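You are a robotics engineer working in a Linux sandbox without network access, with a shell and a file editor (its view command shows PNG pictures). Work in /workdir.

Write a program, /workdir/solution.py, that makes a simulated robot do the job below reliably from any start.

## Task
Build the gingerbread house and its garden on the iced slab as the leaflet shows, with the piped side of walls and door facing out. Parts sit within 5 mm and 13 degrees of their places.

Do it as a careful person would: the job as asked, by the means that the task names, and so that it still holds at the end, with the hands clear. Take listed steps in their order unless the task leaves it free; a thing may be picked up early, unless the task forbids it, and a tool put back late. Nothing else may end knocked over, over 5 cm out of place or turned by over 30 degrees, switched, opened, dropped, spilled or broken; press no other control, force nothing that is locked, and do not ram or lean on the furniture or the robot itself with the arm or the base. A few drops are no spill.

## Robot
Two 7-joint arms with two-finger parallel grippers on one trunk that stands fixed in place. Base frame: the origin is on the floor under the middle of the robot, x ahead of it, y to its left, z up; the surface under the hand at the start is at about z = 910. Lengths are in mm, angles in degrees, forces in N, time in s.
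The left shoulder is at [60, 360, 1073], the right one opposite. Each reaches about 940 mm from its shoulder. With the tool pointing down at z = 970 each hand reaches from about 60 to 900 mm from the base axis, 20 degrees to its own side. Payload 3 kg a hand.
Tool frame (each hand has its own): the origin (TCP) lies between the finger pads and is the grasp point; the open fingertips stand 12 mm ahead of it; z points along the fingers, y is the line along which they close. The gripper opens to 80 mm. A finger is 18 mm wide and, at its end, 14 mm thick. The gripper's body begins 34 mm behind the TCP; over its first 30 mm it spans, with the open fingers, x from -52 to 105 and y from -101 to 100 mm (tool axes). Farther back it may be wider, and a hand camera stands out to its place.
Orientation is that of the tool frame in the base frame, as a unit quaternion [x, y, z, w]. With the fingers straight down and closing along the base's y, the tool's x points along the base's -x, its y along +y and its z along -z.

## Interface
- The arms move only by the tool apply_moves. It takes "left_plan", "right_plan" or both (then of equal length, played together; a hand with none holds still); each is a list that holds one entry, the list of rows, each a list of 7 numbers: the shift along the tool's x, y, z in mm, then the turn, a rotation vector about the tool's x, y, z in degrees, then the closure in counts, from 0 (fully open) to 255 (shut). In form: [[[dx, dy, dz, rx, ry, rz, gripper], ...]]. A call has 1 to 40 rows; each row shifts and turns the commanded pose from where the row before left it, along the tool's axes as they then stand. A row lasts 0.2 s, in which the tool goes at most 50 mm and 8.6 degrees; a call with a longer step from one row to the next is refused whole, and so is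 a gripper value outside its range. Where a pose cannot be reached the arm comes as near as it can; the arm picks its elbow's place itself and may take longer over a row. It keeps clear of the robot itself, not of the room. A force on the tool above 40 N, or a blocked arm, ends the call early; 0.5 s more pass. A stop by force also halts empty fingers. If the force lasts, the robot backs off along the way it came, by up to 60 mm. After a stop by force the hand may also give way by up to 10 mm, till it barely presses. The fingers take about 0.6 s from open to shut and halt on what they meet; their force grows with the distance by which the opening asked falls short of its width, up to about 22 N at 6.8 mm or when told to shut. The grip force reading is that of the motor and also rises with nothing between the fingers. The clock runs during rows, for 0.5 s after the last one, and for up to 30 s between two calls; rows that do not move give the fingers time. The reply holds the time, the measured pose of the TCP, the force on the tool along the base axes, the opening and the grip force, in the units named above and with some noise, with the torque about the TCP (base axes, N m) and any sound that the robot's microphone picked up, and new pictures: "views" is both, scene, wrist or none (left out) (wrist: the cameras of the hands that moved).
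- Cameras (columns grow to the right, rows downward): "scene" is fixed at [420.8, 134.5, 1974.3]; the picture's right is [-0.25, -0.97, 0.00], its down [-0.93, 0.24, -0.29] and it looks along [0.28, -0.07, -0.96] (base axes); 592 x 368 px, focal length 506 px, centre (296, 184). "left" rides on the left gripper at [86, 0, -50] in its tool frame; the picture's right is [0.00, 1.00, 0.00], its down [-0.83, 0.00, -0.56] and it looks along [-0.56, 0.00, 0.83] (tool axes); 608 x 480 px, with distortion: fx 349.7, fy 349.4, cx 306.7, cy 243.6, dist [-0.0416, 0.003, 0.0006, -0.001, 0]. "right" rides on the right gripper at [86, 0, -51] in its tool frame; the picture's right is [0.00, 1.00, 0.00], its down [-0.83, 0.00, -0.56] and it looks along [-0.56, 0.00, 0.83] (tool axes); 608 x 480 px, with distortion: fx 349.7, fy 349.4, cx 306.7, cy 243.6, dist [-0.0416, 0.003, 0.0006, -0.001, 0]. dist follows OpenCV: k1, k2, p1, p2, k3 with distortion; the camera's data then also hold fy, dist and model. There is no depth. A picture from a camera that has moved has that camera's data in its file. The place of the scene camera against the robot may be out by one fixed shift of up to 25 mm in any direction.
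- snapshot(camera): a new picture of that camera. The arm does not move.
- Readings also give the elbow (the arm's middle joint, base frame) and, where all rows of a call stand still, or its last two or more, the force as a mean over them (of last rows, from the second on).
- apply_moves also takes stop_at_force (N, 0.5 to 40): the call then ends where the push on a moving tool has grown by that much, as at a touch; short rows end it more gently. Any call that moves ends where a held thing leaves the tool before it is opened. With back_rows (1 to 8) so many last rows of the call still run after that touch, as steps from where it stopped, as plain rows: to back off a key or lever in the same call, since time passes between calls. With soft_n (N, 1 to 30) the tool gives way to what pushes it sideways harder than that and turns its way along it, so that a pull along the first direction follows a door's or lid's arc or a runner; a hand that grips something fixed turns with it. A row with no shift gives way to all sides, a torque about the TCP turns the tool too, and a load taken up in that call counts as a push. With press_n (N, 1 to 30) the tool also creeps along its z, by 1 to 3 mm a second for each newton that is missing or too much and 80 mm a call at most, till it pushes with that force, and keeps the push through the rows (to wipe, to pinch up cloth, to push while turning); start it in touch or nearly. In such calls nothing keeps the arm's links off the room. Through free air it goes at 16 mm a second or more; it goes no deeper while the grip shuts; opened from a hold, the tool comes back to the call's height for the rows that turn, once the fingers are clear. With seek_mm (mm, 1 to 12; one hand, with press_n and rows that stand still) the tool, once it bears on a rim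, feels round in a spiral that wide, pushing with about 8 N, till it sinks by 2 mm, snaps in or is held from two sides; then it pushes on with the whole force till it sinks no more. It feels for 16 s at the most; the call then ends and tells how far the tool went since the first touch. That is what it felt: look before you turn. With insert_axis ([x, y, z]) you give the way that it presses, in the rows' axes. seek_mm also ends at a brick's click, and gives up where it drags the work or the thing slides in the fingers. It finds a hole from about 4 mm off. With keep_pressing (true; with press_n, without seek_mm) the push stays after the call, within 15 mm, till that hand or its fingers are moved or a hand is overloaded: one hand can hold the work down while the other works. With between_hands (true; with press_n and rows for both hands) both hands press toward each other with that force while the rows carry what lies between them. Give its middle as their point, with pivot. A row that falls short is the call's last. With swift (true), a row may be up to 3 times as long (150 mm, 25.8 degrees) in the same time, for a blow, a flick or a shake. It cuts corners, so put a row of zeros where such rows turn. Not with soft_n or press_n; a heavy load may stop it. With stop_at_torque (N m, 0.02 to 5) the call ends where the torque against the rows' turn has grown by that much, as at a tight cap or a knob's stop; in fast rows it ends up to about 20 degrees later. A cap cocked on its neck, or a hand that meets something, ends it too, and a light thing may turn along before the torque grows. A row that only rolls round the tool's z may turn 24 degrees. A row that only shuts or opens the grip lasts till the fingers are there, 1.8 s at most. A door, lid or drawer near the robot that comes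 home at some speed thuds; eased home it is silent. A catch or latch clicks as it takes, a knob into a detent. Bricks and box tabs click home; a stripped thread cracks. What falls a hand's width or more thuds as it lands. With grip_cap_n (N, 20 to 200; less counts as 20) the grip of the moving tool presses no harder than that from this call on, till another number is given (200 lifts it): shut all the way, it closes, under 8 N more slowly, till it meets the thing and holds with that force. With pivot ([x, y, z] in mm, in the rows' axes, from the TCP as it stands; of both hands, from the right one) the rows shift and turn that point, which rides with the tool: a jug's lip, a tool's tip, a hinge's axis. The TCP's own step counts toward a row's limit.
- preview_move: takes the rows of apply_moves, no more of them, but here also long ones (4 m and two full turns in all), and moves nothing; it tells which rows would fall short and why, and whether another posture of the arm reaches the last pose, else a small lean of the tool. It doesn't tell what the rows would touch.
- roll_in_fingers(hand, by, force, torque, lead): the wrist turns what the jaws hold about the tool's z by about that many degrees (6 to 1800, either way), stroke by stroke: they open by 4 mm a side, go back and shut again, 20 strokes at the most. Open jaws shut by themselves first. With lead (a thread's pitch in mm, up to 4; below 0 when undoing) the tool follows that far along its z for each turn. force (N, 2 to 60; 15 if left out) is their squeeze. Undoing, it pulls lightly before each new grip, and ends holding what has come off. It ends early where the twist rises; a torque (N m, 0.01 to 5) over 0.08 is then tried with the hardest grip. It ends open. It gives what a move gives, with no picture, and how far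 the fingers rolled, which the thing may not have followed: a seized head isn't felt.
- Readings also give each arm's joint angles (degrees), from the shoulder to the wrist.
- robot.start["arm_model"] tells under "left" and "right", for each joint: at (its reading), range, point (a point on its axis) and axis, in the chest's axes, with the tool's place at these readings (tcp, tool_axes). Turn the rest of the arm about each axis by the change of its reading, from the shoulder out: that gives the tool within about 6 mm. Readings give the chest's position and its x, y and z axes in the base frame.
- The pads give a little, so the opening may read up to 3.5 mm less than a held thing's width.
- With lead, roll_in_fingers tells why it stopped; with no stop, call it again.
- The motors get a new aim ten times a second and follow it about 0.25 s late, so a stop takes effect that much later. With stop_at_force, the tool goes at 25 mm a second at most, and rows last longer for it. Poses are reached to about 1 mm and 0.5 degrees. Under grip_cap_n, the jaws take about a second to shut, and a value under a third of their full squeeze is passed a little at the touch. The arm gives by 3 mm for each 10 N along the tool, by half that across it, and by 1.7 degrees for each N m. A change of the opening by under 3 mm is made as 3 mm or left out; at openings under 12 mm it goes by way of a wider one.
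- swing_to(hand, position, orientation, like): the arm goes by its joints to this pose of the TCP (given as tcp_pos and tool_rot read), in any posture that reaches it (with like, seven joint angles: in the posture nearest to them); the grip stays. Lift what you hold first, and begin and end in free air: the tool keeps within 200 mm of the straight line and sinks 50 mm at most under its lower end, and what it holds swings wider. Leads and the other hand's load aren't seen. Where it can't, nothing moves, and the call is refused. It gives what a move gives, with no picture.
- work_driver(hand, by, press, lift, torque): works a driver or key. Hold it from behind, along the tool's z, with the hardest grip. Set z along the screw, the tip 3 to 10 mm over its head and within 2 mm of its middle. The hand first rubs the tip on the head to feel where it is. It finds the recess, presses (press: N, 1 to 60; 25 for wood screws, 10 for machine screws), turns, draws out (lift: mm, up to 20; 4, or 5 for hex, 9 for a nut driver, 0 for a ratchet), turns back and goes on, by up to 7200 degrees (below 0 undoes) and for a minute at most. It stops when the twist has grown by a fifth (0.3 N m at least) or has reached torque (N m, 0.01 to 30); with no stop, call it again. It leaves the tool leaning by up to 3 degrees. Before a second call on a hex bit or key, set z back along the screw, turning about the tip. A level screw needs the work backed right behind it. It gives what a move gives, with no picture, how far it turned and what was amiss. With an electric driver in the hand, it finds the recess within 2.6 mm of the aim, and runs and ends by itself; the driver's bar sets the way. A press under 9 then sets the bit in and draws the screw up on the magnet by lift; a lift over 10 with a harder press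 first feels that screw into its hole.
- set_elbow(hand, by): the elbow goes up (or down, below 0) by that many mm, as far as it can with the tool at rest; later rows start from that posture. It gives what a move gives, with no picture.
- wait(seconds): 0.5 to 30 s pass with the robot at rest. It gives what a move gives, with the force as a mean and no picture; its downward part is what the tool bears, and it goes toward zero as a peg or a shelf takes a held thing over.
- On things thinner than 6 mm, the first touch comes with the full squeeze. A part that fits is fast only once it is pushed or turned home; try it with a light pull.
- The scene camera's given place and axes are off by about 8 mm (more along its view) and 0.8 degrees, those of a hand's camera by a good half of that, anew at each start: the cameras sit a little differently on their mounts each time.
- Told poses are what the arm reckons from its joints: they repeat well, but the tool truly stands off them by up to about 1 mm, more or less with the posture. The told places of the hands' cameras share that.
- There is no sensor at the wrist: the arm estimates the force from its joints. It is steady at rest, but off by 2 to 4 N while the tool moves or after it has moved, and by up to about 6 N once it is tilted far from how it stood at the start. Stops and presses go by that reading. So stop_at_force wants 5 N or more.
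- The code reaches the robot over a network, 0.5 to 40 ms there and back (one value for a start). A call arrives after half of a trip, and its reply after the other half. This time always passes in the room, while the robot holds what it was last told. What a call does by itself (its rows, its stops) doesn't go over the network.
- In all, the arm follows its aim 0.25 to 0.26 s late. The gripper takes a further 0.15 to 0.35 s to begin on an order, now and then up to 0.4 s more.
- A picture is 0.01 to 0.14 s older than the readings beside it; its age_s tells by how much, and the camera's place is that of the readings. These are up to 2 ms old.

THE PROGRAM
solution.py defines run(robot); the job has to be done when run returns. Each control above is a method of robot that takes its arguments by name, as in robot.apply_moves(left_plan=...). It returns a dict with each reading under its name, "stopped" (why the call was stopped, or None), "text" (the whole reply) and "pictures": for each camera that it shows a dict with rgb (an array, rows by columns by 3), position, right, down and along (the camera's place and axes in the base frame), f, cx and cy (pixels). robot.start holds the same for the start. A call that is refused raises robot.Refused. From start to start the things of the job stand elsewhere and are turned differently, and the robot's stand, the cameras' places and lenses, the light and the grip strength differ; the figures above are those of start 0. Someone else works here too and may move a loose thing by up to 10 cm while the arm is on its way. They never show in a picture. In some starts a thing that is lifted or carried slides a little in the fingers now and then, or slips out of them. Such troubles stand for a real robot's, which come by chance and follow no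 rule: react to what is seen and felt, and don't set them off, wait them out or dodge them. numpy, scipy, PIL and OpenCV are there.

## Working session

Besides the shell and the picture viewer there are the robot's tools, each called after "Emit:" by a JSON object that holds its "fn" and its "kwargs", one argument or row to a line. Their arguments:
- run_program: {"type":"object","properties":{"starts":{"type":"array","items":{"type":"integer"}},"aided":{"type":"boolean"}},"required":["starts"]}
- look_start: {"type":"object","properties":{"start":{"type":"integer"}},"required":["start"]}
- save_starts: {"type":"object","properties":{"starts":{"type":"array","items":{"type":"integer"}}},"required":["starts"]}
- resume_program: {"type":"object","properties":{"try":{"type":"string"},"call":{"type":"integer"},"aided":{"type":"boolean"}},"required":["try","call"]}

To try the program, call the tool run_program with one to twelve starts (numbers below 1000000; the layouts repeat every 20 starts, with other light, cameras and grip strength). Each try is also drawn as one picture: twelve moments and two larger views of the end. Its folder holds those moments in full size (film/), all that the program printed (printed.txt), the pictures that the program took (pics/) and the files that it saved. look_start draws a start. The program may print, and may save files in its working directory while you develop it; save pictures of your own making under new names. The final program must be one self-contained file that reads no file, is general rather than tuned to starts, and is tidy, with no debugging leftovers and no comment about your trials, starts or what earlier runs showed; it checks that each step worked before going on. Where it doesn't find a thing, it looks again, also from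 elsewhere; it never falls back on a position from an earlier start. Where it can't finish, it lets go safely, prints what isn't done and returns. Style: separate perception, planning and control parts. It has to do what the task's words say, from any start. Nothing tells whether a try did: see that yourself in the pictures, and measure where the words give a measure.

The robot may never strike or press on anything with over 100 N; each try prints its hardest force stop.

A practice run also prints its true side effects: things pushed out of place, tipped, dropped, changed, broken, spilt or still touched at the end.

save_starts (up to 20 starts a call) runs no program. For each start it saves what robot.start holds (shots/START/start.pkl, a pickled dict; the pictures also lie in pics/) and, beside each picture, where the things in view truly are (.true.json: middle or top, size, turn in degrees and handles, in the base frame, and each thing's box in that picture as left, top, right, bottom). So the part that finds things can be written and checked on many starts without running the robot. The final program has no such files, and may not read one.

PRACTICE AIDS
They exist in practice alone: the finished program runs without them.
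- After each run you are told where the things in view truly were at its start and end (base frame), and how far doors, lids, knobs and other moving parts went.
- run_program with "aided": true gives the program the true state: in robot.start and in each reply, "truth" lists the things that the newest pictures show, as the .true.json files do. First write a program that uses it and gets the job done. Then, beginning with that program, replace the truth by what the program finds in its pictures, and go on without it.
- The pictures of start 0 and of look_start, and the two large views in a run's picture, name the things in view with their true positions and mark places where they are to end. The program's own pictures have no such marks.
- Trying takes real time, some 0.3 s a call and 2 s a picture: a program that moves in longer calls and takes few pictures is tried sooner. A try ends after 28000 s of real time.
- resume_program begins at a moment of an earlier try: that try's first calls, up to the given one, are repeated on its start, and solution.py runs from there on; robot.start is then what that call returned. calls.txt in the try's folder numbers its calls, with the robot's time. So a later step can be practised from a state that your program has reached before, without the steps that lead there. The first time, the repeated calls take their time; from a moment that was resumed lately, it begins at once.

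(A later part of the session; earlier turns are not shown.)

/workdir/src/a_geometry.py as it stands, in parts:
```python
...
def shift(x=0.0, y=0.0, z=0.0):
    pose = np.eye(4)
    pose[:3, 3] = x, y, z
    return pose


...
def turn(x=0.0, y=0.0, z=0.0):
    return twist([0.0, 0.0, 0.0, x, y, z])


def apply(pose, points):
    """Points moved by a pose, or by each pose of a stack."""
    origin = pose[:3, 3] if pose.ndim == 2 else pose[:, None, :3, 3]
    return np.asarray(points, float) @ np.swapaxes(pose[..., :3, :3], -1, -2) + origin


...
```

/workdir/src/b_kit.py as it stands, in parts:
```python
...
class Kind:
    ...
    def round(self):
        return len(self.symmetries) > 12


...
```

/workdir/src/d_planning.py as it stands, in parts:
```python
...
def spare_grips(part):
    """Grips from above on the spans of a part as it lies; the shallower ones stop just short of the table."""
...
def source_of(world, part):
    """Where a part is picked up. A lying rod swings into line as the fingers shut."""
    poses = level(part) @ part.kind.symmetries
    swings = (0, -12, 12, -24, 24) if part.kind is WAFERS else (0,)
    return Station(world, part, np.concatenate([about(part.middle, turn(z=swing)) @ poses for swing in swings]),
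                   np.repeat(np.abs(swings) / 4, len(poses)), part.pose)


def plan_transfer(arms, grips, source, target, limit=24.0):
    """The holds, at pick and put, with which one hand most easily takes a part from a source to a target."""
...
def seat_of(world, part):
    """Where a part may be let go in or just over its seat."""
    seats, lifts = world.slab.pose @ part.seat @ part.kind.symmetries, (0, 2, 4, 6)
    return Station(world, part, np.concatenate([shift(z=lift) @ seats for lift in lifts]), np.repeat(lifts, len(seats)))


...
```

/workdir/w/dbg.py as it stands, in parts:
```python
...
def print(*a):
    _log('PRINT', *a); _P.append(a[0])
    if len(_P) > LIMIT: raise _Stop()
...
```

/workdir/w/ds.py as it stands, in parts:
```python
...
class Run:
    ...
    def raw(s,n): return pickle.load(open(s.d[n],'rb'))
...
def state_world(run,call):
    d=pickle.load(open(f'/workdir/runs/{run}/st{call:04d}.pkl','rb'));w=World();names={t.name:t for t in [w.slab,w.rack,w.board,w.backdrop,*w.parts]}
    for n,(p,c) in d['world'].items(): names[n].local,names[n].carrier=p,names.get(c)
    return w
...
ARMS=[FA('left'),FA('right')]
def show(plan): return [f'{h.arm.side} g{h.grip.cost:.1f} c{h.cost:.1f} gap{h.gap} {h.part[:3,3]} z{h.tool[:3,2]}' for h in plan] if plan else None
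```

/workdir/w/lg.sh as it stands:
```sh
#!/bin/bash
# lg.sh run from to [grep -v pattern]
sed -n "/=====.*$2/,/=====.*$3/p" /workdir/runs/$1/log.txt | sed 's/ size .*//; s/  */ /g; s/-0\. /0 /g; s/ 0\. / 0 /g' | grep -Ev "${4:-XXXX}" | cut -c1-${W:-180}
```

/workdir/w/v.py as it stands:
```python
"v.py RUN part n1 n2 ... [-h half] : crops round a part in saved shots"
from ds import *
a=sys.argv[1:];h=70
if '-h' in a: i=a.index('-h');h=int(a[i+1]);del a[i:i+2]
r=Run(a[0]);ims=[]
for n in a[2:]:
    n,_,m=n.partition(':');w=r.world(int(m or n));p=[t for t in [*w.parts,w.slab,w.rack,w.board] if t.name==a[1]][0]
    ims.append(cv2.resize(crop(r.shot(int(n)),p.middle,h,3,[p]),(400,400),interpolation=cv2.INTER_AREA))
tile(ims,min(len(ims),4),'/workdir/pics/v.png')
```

```bash
cd /workdir
awk '$1>=88 && $1<=116' runs/028_start155/moves.txt | sed 's/  */ /g; s/\[[^]]*\]//' | cut -c1-150; W=200 w/lg.sh 028_start155 "set in the plain" "set in the star" "fit|recog" | head; echo; W=200 w/lg.sh 028_start144 "set in the door" "set in the right roof" "XX"; grep -n "door" runs/028_start144/log.txt | sed 's/ size .*//; s/  */ /g' | cut -c1-200 | tail -22
```

```text
89 left 17  [ 795.8 309.3 1112.9] [-0.5 -0.1 1.3] 80.0 0.0 [ 20 40 -28 57 17 86 42] 
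91 right 16  [ 390.1 -499.8 1170. ] [-0.3 1.8 1.8] 80.0 0.1 [ -6 -38 -13 139 -8 78 -15] 
92 left 16  [696.4 -17.6 960.3] [-0.6 0.7 2.4] 80.0 0.1 [ 43 42 -17 74 12 65 21] 
94 left 5  [695.6 -16.4 960.3] [-1. 0. 1.1] 80.0 0.1 [ 42 42 -17 75 12 65 21] 
95 left 10  [695.4 -16.6 940.3] [-0.8 -0.3 1.7] 80.0 0.0 [ 42 43 -16 76 13 63 21] stopped in row 8 (left hand): 
96 left 3  [695.5 -16.7 940.2] [-1.5 -0.1 6.2] 80.0 0.1 [ 42 43 -17 76 13 63 21] 
97 left 3  [695.5 -16.7 940.2] [-3.2 1.2 11.3] 80.0 0.1 [ 42 43 -16 76 13 63 21] 
98 left 3  [695.5 -16.7 940.2] [-4.2 1.8 14.6] 80.0 0.2 [ 42 43 -16 76 13 63 21] 
99 left 3  [695.5 -16.7 940.2] [-4.6 2.1 16.2] 80.0 0.0 [ 42 43 -16 76 13 63 21] 
100 left 3  [695.5 -16.7 940.2] [-5.2 2.3 17.8] 80.0 0.0 [ 42 43 -16 76 13 63 21] 
101 left 25  [557.9 10.1 940.1] [ 8.5 1.8 19.5] 80.0 0.2 [ 51 20 -17 114 7 47 26] 
102 left 4  [552.9 9.5 960.1] [-1.6 -0.8 1.7] 80.0 0.0 [ 52 18 -17 113 7 50 27] 
103 left 11  [ 601.8 26.6 1127.3] [-0.9 -0.6 2.1] 80.0 0.0 [ 43 21 -15 81 5 88 -1] 
105 left 11  [582.1 -10.5 959.5] [-1.7 0.3 1.2] 80.0 0.0 [ 52 24 -19 105 9 53 35] 
107 left 5  [582.8 -11.3 960.4] [-1.8 0.5 1.6] 80.0 0.0 [ 52 24 -18 104 9 53 35] 
108 left 10  [582. -11.5 940.3] [-0.2 0. 1.6] 80.0 0.0 [ 52 25 -18 105 10 51 35] stopped in row 8 (left hand): 
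109 left 3  [582. -12.2 940.3] [ 0.1 -0.6 6.5] 80.0 0.0 [ 52 25 -18 105 10 51 35] 
110 left 3  [582.3 -12.4 940.3] [-1.5 1.1 11.3] 79.6 0.0 [ 52 25 -18 105 10 51 35] 
111 left 3  [582.7 -12.8 940.2] [-0.4 -3.4 15.3] 79.6 0.1 [ 52 25 -18 105 10 51 35] 
112 left 3  [583. -13.1 940.1] [-2.8 1.8 17.1] 79.5 0.1 [ 52 25 -18 105 10 51 35] 
113 left 4  [564.8 -11.2 940.4] [ 8.3 0. 14.6] 80.0 0.2 [ 53 23 -18 109 9 49 36] 
114 left 4  [560. -11.6 961.8] [-0.6 -0.1 1.2] 80.0 0.1 [ 53 20 -18 109 8 52 37] 
115 left 11  [ 608.9 21.2 1126.5] [-1. -0.8 0.7] 80.0 0.2 [ 43 23 -14 78 5 89 -1] 
[86 57s] ===== set in the plain gable
[95 60s] TEXT ['stopped in row 8 (left hand): the force on the tool passed its limit at 40 N (the readings are from after the stop); the commanded pose is now the measured one']
[95 60s] feel left short 4.3 [-0.8 -0.3 1.7]
[100 60s] press left [-5.2 2.3 17.8] [695.5 -16.7 940.2]
[104 61s] slid slab [-136. 24. 0.] [-113.56 18.7 0 ] 5.319028723777299
[108 63s] TEXT ['stopped in row 8 (left hand): the force on the tool passed its limit at 40 N (the readings are from after the stop); the commanded pose is now the measured one']
[108 63s] feel left short 4.3 [-0.2 0 1.6]
[112 63s] press left [-2.8 1.8 17.1] [583. -13.1 940.1]
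[116 63s] slid slab [-16. 0 0.] [-121.46 18.62 0 ] 5.423295671214084
[120 66s] plan plain gable | left g0.2 c1.1 gap19 at[ 0 0. 72.] z[ 0 -0.26 -0.97] | left g0.2 c0.0 gap25 at[ 0 0. 72.] z[ 0.02 -0.26 -0.97]

[408 110s] ===== set in the door
[412 111s] recognise [136, 137] door 0.87 124/143 72/123 52/95 62/80 [646.69 279.66 946.33] x [1. 0.09 0 ] z [0 0 1.] belief-truth [ 0.69 -0.34 -0.67]
[412 114s] plan door | left g3.0 c0.4 gap50 at[-7.5 0 27. ] z[ 0.26 0.02 -0.96] | left g3.0 c1.4 gap50 at[-7.5 0 27. ] z[ 0.26 0.02 -0.97]
[414 114s] fit [136, 137, 138] door 49/66+75/76+33/42 d[-0.04 -0.34 0.01 0.11 0.09 -0.2 ]
[416 114s] opening left 50 50.1 0.0
[418 114s] feel left short 1.0 [ 2. 0.6 -0.2]
[420 114s] opening left 0 30.5 19.6
[426 115s] fit [139] slab 364/377 d[-0.14 0.37 0 0 0. -0.01]
[430 116s] fit [140, 141] door 16/19+30/30 d[ 0.81 -0.3 -0.52 -0.08 -0.85 0.04] slab 365/378+312/352 d[ 0.35 -0.63 0 0 0 0.02]
[430 116s] measured [-44.82 0.68 45.8 -0.05 0.9 -0.25] in hand [ 0.81 -0.3 -0.52 -0.08 -0.85 0.04] belief-truth [ 0.57 -0.4 -0.21]
[437 116s] fit [142, 143] door 14/16+33/33 d[ 0.02 -0.18 0.04 -0.05 -0.05 0.03] slab 346/363+291/330 d[-0.2 -0.06 0 0 0 -0.02]
[437 116s] measured [-45.18 0.08 24.76 -0.11 0.15 0.25] in hand [ 0.83 -0.18 -0.47 -0.05 -0.9 0.03] belief-truth [ 0.73 -0.05 -0.24]
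[443 116s] feel left short 0.6 [ 1.9 0.5 -1.5]
[450 116s] fit [144, 145] door 3/5+0/0 d[-0.03 -0.13 -0.06 0.08 -0.02 -0.02] slab 356/376+70/109 d[ 0.14 -0.12 0 0 0 -0.03]
[450 116s] measured [ 0.3 -0.03 10.49 -0.09 0.28 0.11] in hand [ 0.8 -0.13 -0.53 0.08 -0.92 -0.02] belief-truth [ 1.28 -0.73 0.49]
[456 116s] feel left short 1.0 [2.7 0.1 1.8]
[458 117s] fit [146, 147] door 0/1+0/0 d[0. 0 0. 0 0. 0.] slab 344/359+71/98 d[-0.13 -0.03 0 0 0 0.01]
[458 117s] measured [ 0.19 -0.27 0.07 -0.06 -0.3 0.08] in hand [ 0.8 0 -0.53 0 -0.92 0 ] belief-truth [ 0.8 -1.06 0.07]
[461 117s] opening left 37 36.7 0.2
[463 117s] opening left 50 49.6 0.0
[467 117s] fit [148, 149] door 29/33+0/0 d[ 0.06 0.01 -0.23 -0.33 0.91 -1.42] slab 350/362+311/363 d[ 0.07 0.16 0 0 0 0.03]
[467 117s] IN PLACE door True [0.27 1.74] [0 -0.13 -0.23] belief-truth [ 0.79 -0.81 -0.23]
[467 117s] ===== set in the right roof panel
689:[1071 279s] recognise [314, 315, 316] door 0.72 33/140 20/193 16/140 18/137 64/95 60/83 62/86 23/133 26/146 24/154 0/70 17/120 9/21 11/21 1/16 1/16 38/56 37/46 30/38 [707.5 25.29 943.98] x [0.97 0
690:[1071 284s] plan door NONE
691:[1071 289s] plan door NONE
692:[1071 294s] plan door NONE
706:[1084 330s] fit [317, 318, 319, 320, 321, 322] door 21/34+25/35+27/37+26/41+26/34+22/22 d[-0.64 0.09 0.58 -1.49 0.57 0.5 ] slab 138/172+102/124+104/115+119/130+91/102+109/179 d[ 0.01 0.01 -0. -0. 
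707:[1084 330s] IN PLACE door False [ 4.87 14.26] [-4.83 -0.4 -0.44] belief-truth [-0.16 -0.58 -0.44]
732:[1091 346s] recognise [323, 324] door 0.78 46/59 20/42 21/23 25/33 [707.55 25.33 944.7 ] x [0.96 0.06 0.27] z [-0.27 -0.02 0.96] belief-truth [ 0.55 -0.67 -0.3 ]
733:[1091 352s] plan door NONE
734:[1091 357s] plan door NONE
735:[1091 362s] plan door NONE
749:[1106 404s] fit [325, 326, 327, 328, 329, 330] door 6/34+25/35+27/35+31/43+29/35+23/23 d[-0.82 0.18 -0.09 -0.07 1.68 0.48] slab 135/173+96/121+86/94+118/136+88/100+106/168 d[ 0.01 -0.01 -0. -0. -0
750:[1106 404s] IN PLACE door False [ 4.95 14.15] [-4.93 -0.3 -0.39] belief-truth [-0.23 -0.51 -0.39]
775:[1111 418s] recognise [331, 332] door 0.76 48/63 26/41 19/29 24/33 [707.78 25.48 944.58] x [0.96 0.06 0.28] z [-0.28 -0.02 0.96] belief-truth [ 0.78 -0.52 -0.42]
776:[1111 424s] plan door NONE
777:[1111 429s] plan door NONE
778:[1111 434s] plan door NONE
792:[1124 477s] fit [333, 334, 335, 336, 337, 338] door 7/34+25/35+25/37+31/43+29/35+22/22 d[-0.96 0. -0.01 -0.24 2.28 0.1 ] slab 146/170+97/121+94/112+116/134+88/97+119/190 d[ 0.02 0.01 -0. -0. -0. -
793:[1124 477s] IN PLACE door False [ 4.92 14.15] [-4.9 -0.31 -0.43] belief-truth [-0.18 -0.52 -0.43]
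818:[1129 493s] recognise [339, 340] door 0.79 48/61 24/42 21/25 32/37 [707.74 25.24 944.09] x [0.96 0.06 0.27] z [-0.27 -0.02 0.96] belief-truth [ 0.74 -0.76 -0.91]
819:[1129 498s] plan door NONE
820:[1129 503s] plan door NONE
821:[1129 508s] plan door NONE
```

```bash
cd /workdir/w && cat > t50.py <<'E'
"t50.py RUN name from to : a part's true place on the slab in each saved shot"
from ds import *
r=Run(sys.argv[1]);last=None
for n in range(int(sys.argv[3]),int(sys.argv[4])+1):
    if n not in r.d: break
    d=r.raw(n);T=d['truth'];T=T.get('things',[]) if isinstance(T,dict) else T
    P=d['world']['slab'][0]
    v=[np.round(apply(inverse(P),t['centre']),0) for t in T if sys.argv[2] in t['name'] and 'centre' in t]
    if v and (last is None or len(v)!=len(last) or np.abs(np.array(v)-last).max()>1.5): print(n,d['call'],d['side'],*v);last=np.array(v)
    elif v: seen=n
E
python t50.py 028_start144 door 146 340; grep "=====" ../runs/028_start144/log.txt | tail -22 | tr '\n' ' '
```

```text
146 457 right [-54.   1.  17.]
259 866 left [-63.   0.  17.]
260 868 left [-58.   1.  17.]
276 934 right [-58.  -1.  17.]
288 980 left [-59.   1.  17.]
[216 88s] ===== set in the star gable [262 94s] ===== set in the left side wall [312 100s] ===== set in the right side wall [365 106s] ===== set in the chimney [408 110s] ===== set in the door [467 117s] ===== set in the right roof panel [506 124s] ===== set in the left roof panel [554 132s] ===== set in the wafer roll [609 141s] ===== set in the green tree [651 165s] ===== set in the white tree [715 200s] ===== set in the red gumdrop [765 207s] ===== set in the green gumdrop [810 214s] ===== set in the yellow gumdrop [858 227s] ===== push the slab back [866 227s] ===== set in the right fence [912 233s] ===== set in the left fence [959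 240s] ===== set in the left stick [1005 244s] ===== set in the right stick [1050 249s] ===== check all parts [1071 322s] ===== check all parts [1091 395s] ===== check all parts [1111 468s] ===== check all parts 
```

```bash
cd /workdir/w && awk '$1>=857 && $1<=868' ../runs/028_start144/moves.txt | sed 's/  */ /g; s/\[[^]]*\]//' | cut -c1-150; for n in 255 256 257 258 259 260; do python - <<E
from ds import *
r=Run('028_start144');d=r.raw($n);print($n,d['call'],d['side'])
E
done; python v.py 028_start144 door 256:256 257:256 258:256 259:260 317:340 318:340 339:340 340:340 -h 60
```

```text
857 right 1  [ 628.8 -91. 1000.7] [ 2.1 1.8 -0.4] 80.1 0.0 [ 5 19 23 105 -9 57 -18] 
859 right 19  [ 389.9 -500.6 1168.5] [ 1.4 -0.8 2.2] 80.1 0.1 [-21 -37 -2 139 -1 78 -22] 
860 left 17  [525.7 11.2 930. ] [ 1.4 0.3 -1.2] 79.8 0.0 [ 57 13 -19 130 -23 24 64] 
862 left 10  [537.3 12. 928.4] [ 2.3 -1.7 0.3] 79.8 0.0 [ 58 15 -22 128 -20 24 60] stopped in row 9 (left hand): 
863 left 14  [588.3 14.5 930.9] [-7.8 -0.9 1.2] 79.8 0.1 [ 53 20 -19 120 -14 26 52] 
864 left 4  [571. 15. 929.6] [ 2.7 -0.7 -1.5] 79.8 0.0 [ 55 18 -20 124 -16 25 54] 
865 left 13  [ 683.6 51.2 1127.5] [0.9 0.3 1.9] 79.8 0.0 [ 32 37 -10 56 5 97 -6] 
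867 left 16  [ 536.2 415.9 1048.8] [ 1.9 -1.3 1.1] 79.8 0.1 [ 21 -12 -27 134 -6 56 -32] 
255 849 right
256 856 left
257 858 right
258 861 left
259 866 left
260 868 left
```

View /workdir/pics/v.png

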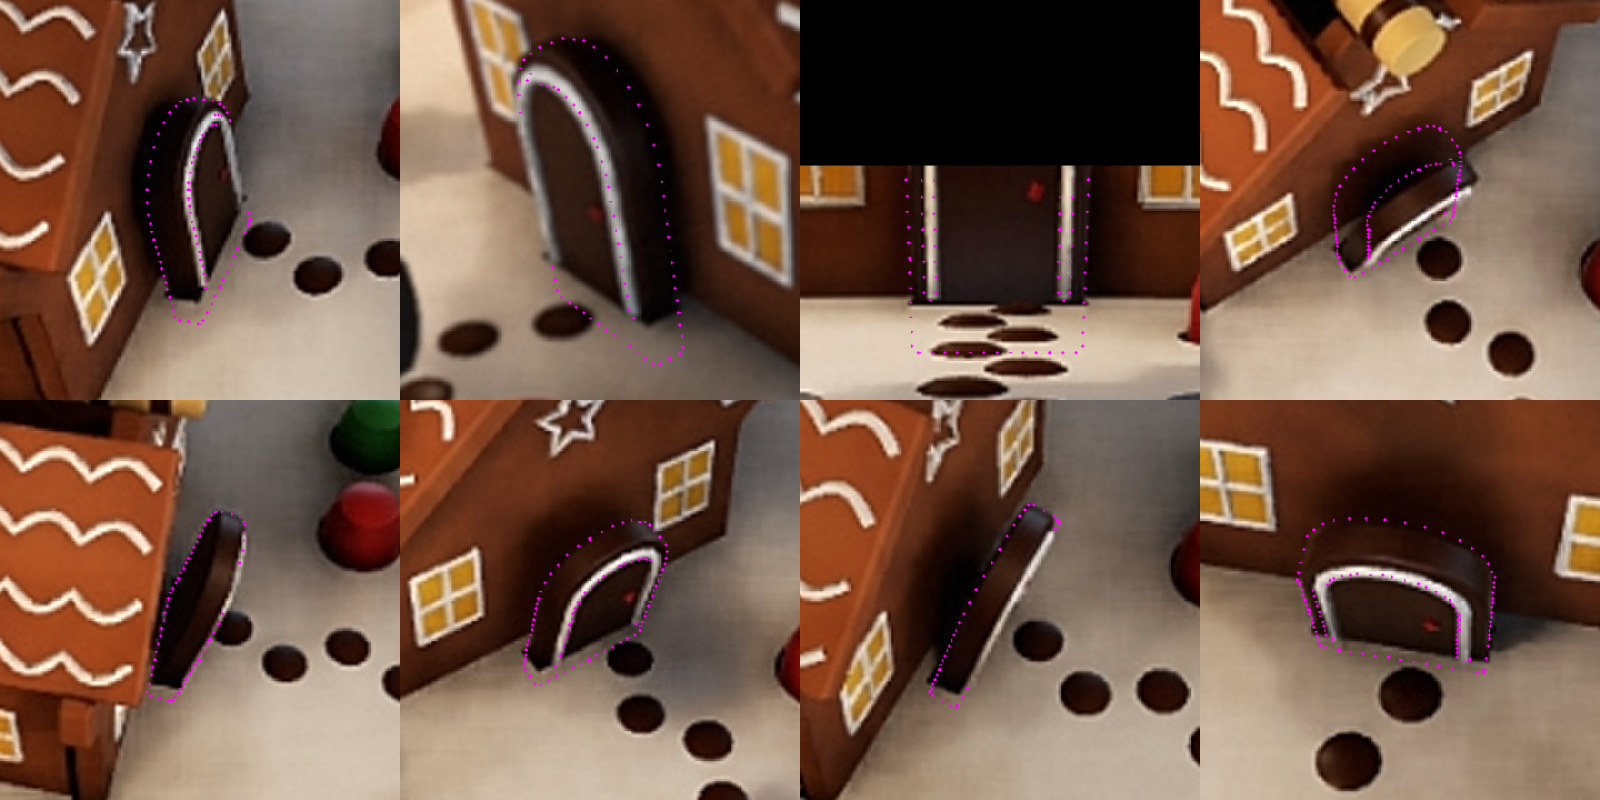

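```bash
cd /workdir && for d in runs/02[3-8]_*; do a=$(grep -m1 "===== push the slab back" $d/log.txt | sed 's/\[//; s/ .*//'); [ -z "$a" ] && continue; echo $(basename $d); awk -v a=$a '$1>a && $1<=a+7 && $2=="left"' $d/moves.txt | sed 's/  */ /g; s/\[[^]]*\]//' | cut -c1-130 | grep -v "11[0-9][0-9]\.[0-9 ]*\] \[" | head -4; done 2>&1 | head -80; grep -A3 "===== push the slab" runs/028_start144/log.txt | cut -c1-250
```

```text
028_start140
861 left 14  [ 540.4 400. 1047. ] [-2.5 0.9 -0.6] 80.0 0.1 [ 26 -12 -30 134 -6 55 -30] 
863 left 15  [ 542.9 373.4 1047.6] [-1.7 2.9 0. ] 80.0 0.0 [ 19 -10 -20 134 -5 56 48] 
865 left 21  [ 566.3 377.1 1006.8] [-1.4 1. -1.6] 80.0 0.1 [ 23 0 -20 128 -17 58 -62] 
867 left 1  [ 566.3 377.1 1006.8] [-1.4 1. -1.6] 25.1 0.0 [ 23 0 -20 128 -17 58 -62] 
028_start143
787 left 20  [504.6 5.4 928.4] [ 2.1 -0.2 -1.1] 80.1 0.0 [ 80 14 -40 134 -11 20 50] 
789 left 10  [520.7 4.4 930.1] [-1.1 0.7 -0.4] 80.1 0.0 [ 77 15 -38 131 -8 21 46] 
790 left 10  [554.7 3.5 930.1] [-8.8 0.9 2.7] 80.1 0.0 [ 72 19 -35 126 -3 22 41] 
791 left 4  [538.1 4.5 928.7] [ 2.8 0. -0.8] 80.1 0.1 [ 74 18 -37 129 -6 21 44] 
028_start144
860 left 17  [525.7 11.2 930. ] [ 1.4 0.3 -1.2] 79.8 0.0 [ 57 13 -19 130 -23 24 64] 
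862 left 10  [537.3 12. 928.4] [ 2.3 -1.7 0.3] 79.8 0.0 [ 58 15 -22 128 -20 24 60] stopped in row 9 (left hand): 
863 left 14  [588.3 14.5 930.9] [-7.8 -0.9 1.2] 79.8 0.1 [ 53 20 -19 120 -14 26 52] 
864 left 4  [571. 15. 929.6] [ 2.7 -0.7 -1.5] 79.8 0.0 [ 55 18 -20 124 -16 25 54] 
028_start149
787 left 16  [ 541.8 437.2 1086.4] [ 3.1 -1.3 0.4] 80.0 0.0 [ 6 -12 -15 129 -2 62 -37] 
789 left 15  [ 568.3 397.5 1046.8] [ 2.7 -0.3 1.6] 80.0 0.1 [ 3 -5 -7 129 -2 56 42] 
791 left 12  [ 586.9 429.2 1008.4] [ 0.6 -1.2 -1.2] 80.0 0.0 [ -1 3 -10 124 18 57 70] 
793 left 1  [ 586.9 429.1 1008.4] [ 0.6 -1.2 -1.2] 24.8 0.0 [ -1 3 -10 124 18 57 70] 
028_start155
801 left 17  [509.6 -17.5 928.9] [-2.8 2.1 1.3] 80.0 0.0 [ 42 14 -1 127 -31 29 72] 
803 left 10  [525.5 -17.3 929.9] [-5. -0.3 2.7] 80.0 0.1 [ 41 15 -1 125 -30 29 71] 
804 left 28  [631.1 -8.9 930.3] [-11.6 0.1 1.7] 80.0 0.1 [ 35 26 -1 108 -24 32 58] 
805 left 4  [614.8 -8.4 928.5] [-2.3 1.2 3. ] 80.0 0.0 [ 36 24 -1 112 -25 31 60] 
[858 227s] ===== push the slab back
[862 227s]    TEXT ["stopped in row 9 (left hand): the force on the tool changed by as much as was asked; the commanded pose now lies on the row's line, as far along as the tool got"]
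[862 227s]   feel left short 5.4 [ 2.3 -1.7  0.3]
[866 227s]   fit [259] slab 245/268 d[-4.63 -1.08 -0.    0.   -0.   -0.55]
```

```bash
cd /workdir/w && cat > t51.py <<'E'
from ds import *
for run,call in (('028_start144',866),('028_start155',807),('028_start143',793),('028_start140',860),('028_start149',786),('028_start144',1050)):
    f=min(glob.glob(f'/workdir/runs/{run}/st*.pkl'),key=lambda f:abs(int(f[-8:-4])-call))
    w=state_world(run,int(f[-8:-4]))
    for name,lean in (('door',turn(y=-14)),('door',turn(y=7)),('chimney',turn(x=-14)),('chimney',turn(y=14)),('left stick',turn(y=14)),('right fence',turn(y=14))):
        p=[q for q in w.parts if q.name==name][0]
        if p.carrier is not w.slab: continue
        old=p.local;p.local=shift(z=.8)@p.seat@lean
        src,tg=source_of(w,p),seat_of(w,p);t=time.time()
        print(run,f[-8:-4],name,show(plan_transfer(ARMS,p.kind.grips,src,tg,24) or plan_transfer(ARMS,p.kind.grips+spare_grips(p),src,tg)),f'{time.time()-t:.1f}')
        p.local=old
E
python t51.py 2>&1 | cut -c1-220
```

```text
028_start144 0866 door None 1.9
028_start144 0866 door None 2.5
028_start144 0866 chimney ['right g3.7 c0.3 gap40 [780.69 -55.83 920.8 ] z[-0.03  0.5  -0.87]', 'right g3.7 c0.0 gap40 [780.69 -55.83 920.  ] z[-0.05  0.69 -0.72]'] 0.6
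028_start144 0866 chimney ['right g0.7 c0.2 gap40 [780.69 -55.83 920.8 ] z[ 0.27  0.02 -0.96]', 'right g0.7 c0.0 gap40 [780.69 -55.83 920.  ] z[-0.03  0.5  -0.87]'] 0.1
028_start155 0807 door None 1.7
028_start155 0807 door None 2.1
028_start155 0807 chimney ['right g3.2 c1.0 gap40 [825.77 -74.27 920.8 ] z[ 0.5  -0.17 -0.85]', 'right g3.2 c0.0 gap40 [825.77 -74.27 920.  ] z[ 0.48  0.05 -0.87]'] 0.5
028_start155 0807 chimney ['right g0.7 c2.0 gap40 [825.77 -74.27 920.8 ] z[ 0.27  0.03 -0.96]', 'right g0.7 c1.4 gap29 [825.77 -74.27 920.  ] z[ 0.5   0.05 -0.87]'] 0.1
028_start143 0793 door None 2.1
028_start143 0793 door None 2.6
028_start143 0793 chimney ['right g0.0 c3.4 gap40 [739.38 -88.01 920.8 ] z[-0.01 -0.24 -0.97]', 'right g0.0 c0.0 gap40 [739.38 -88.01 920.  ] z[-0. -0. -1.]'] 0.1
028_start143 0793 chimney ['right g0.2 c0.0 gap40 [739.38 -88.01 920.8 ] z[ 0.02 -0.   -1.  ]', 'right g0.2 c0.2 gap40 [739.38 -88.01 920.  ] z[-0.01 -0.26 -0.97]'] 0.1
028_start140 0860 door None 2.2
028_start140 0860 door None 2.7
028_start140 0860 chimney ['left g0.5 c2.1 gap40 [737.45 -43.75 920.8 ] z[ 0.02 -0.48 -0.87]', 'left g0.5 c0.7 gap40 [737.45 -43.75 920.  ] z[ 0.01 -0.26 -0.97]'] 0.1
028_start140 0860 chimney ['right g0.2 c0.5 gap40 [737.45 -43.75 920.8 ] z[ 0.02  0.   -1.  ]', 'right g0.2 c0.0 gap40 [737.45 -43.75 920.  ] z[-0.01  0.26 -0.97]'] 0.1
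028_start149 0786 door None 2.1
028_start149 0786 door None 2.8
028_start149 0786 chimney ['right g0.0 c2.3 gap40 [715.72 -51.73 920.8 ] z[-0.02 -0.24 -0.97]', 'right g0.0 c0.0 gap40 [715.72 -51.73 920.  ] z[-0. -0. -1.]'] 0.1
028_start149 0786 chimney ['right g0.2 c0.0 gap40 [715.72 -51.73 920.8 ] z[ 0.02 -0.   -1.  ]', 'right g0.2 c0.1 gap40 [715.72 -51.73 920.  ] z[-0.02 -0.26 -0.97]'] 0.1
028_start144 1050 door None 1.9
028_start144 1050 door None 2.5
028_start144 1050 chimney ['right g3.7 c0.3 gap40 [780.95 -55.13 920.8 ] z[-0.03  0.5  -0.87]', 'right g3.7 c0.0 gap40 [780.95 -55.13 920.  ] z[-0.05  0.69 -0.72]'] 0.6
028_start144 1050 chimney ['right g0.7 c0.2 gap40 [780.95 -55.13 920.8 ] z[ 0.27  0.02 -0.96]', 'right g0.7 c0.0 gap40 [780.95 -55.13 920.  ] z[-0.03  0.5  -0.87]'] 0.1
028_start144 1050 left stick ['left g0.2 c0.3 gap28 [614.52  45.49 920.8 ] z[ 0.01 -0.07 -1.  ]', 'left g0.2 c0.0 gap28 [614.52  45.49 920.  ] z[ 0.08 -0.24 -0.97]'] 0.2
028_start144 1050 right fence ['right g3.0 c0.0 gap25 [621.5  -54.26 920.8 ] z[-0.24 -0.02 -0.97]', 'right g3.0 c0.0 gap25 [621.5  -54.26 920.  ] z[-0.  0. -1.]'] 0.9
```

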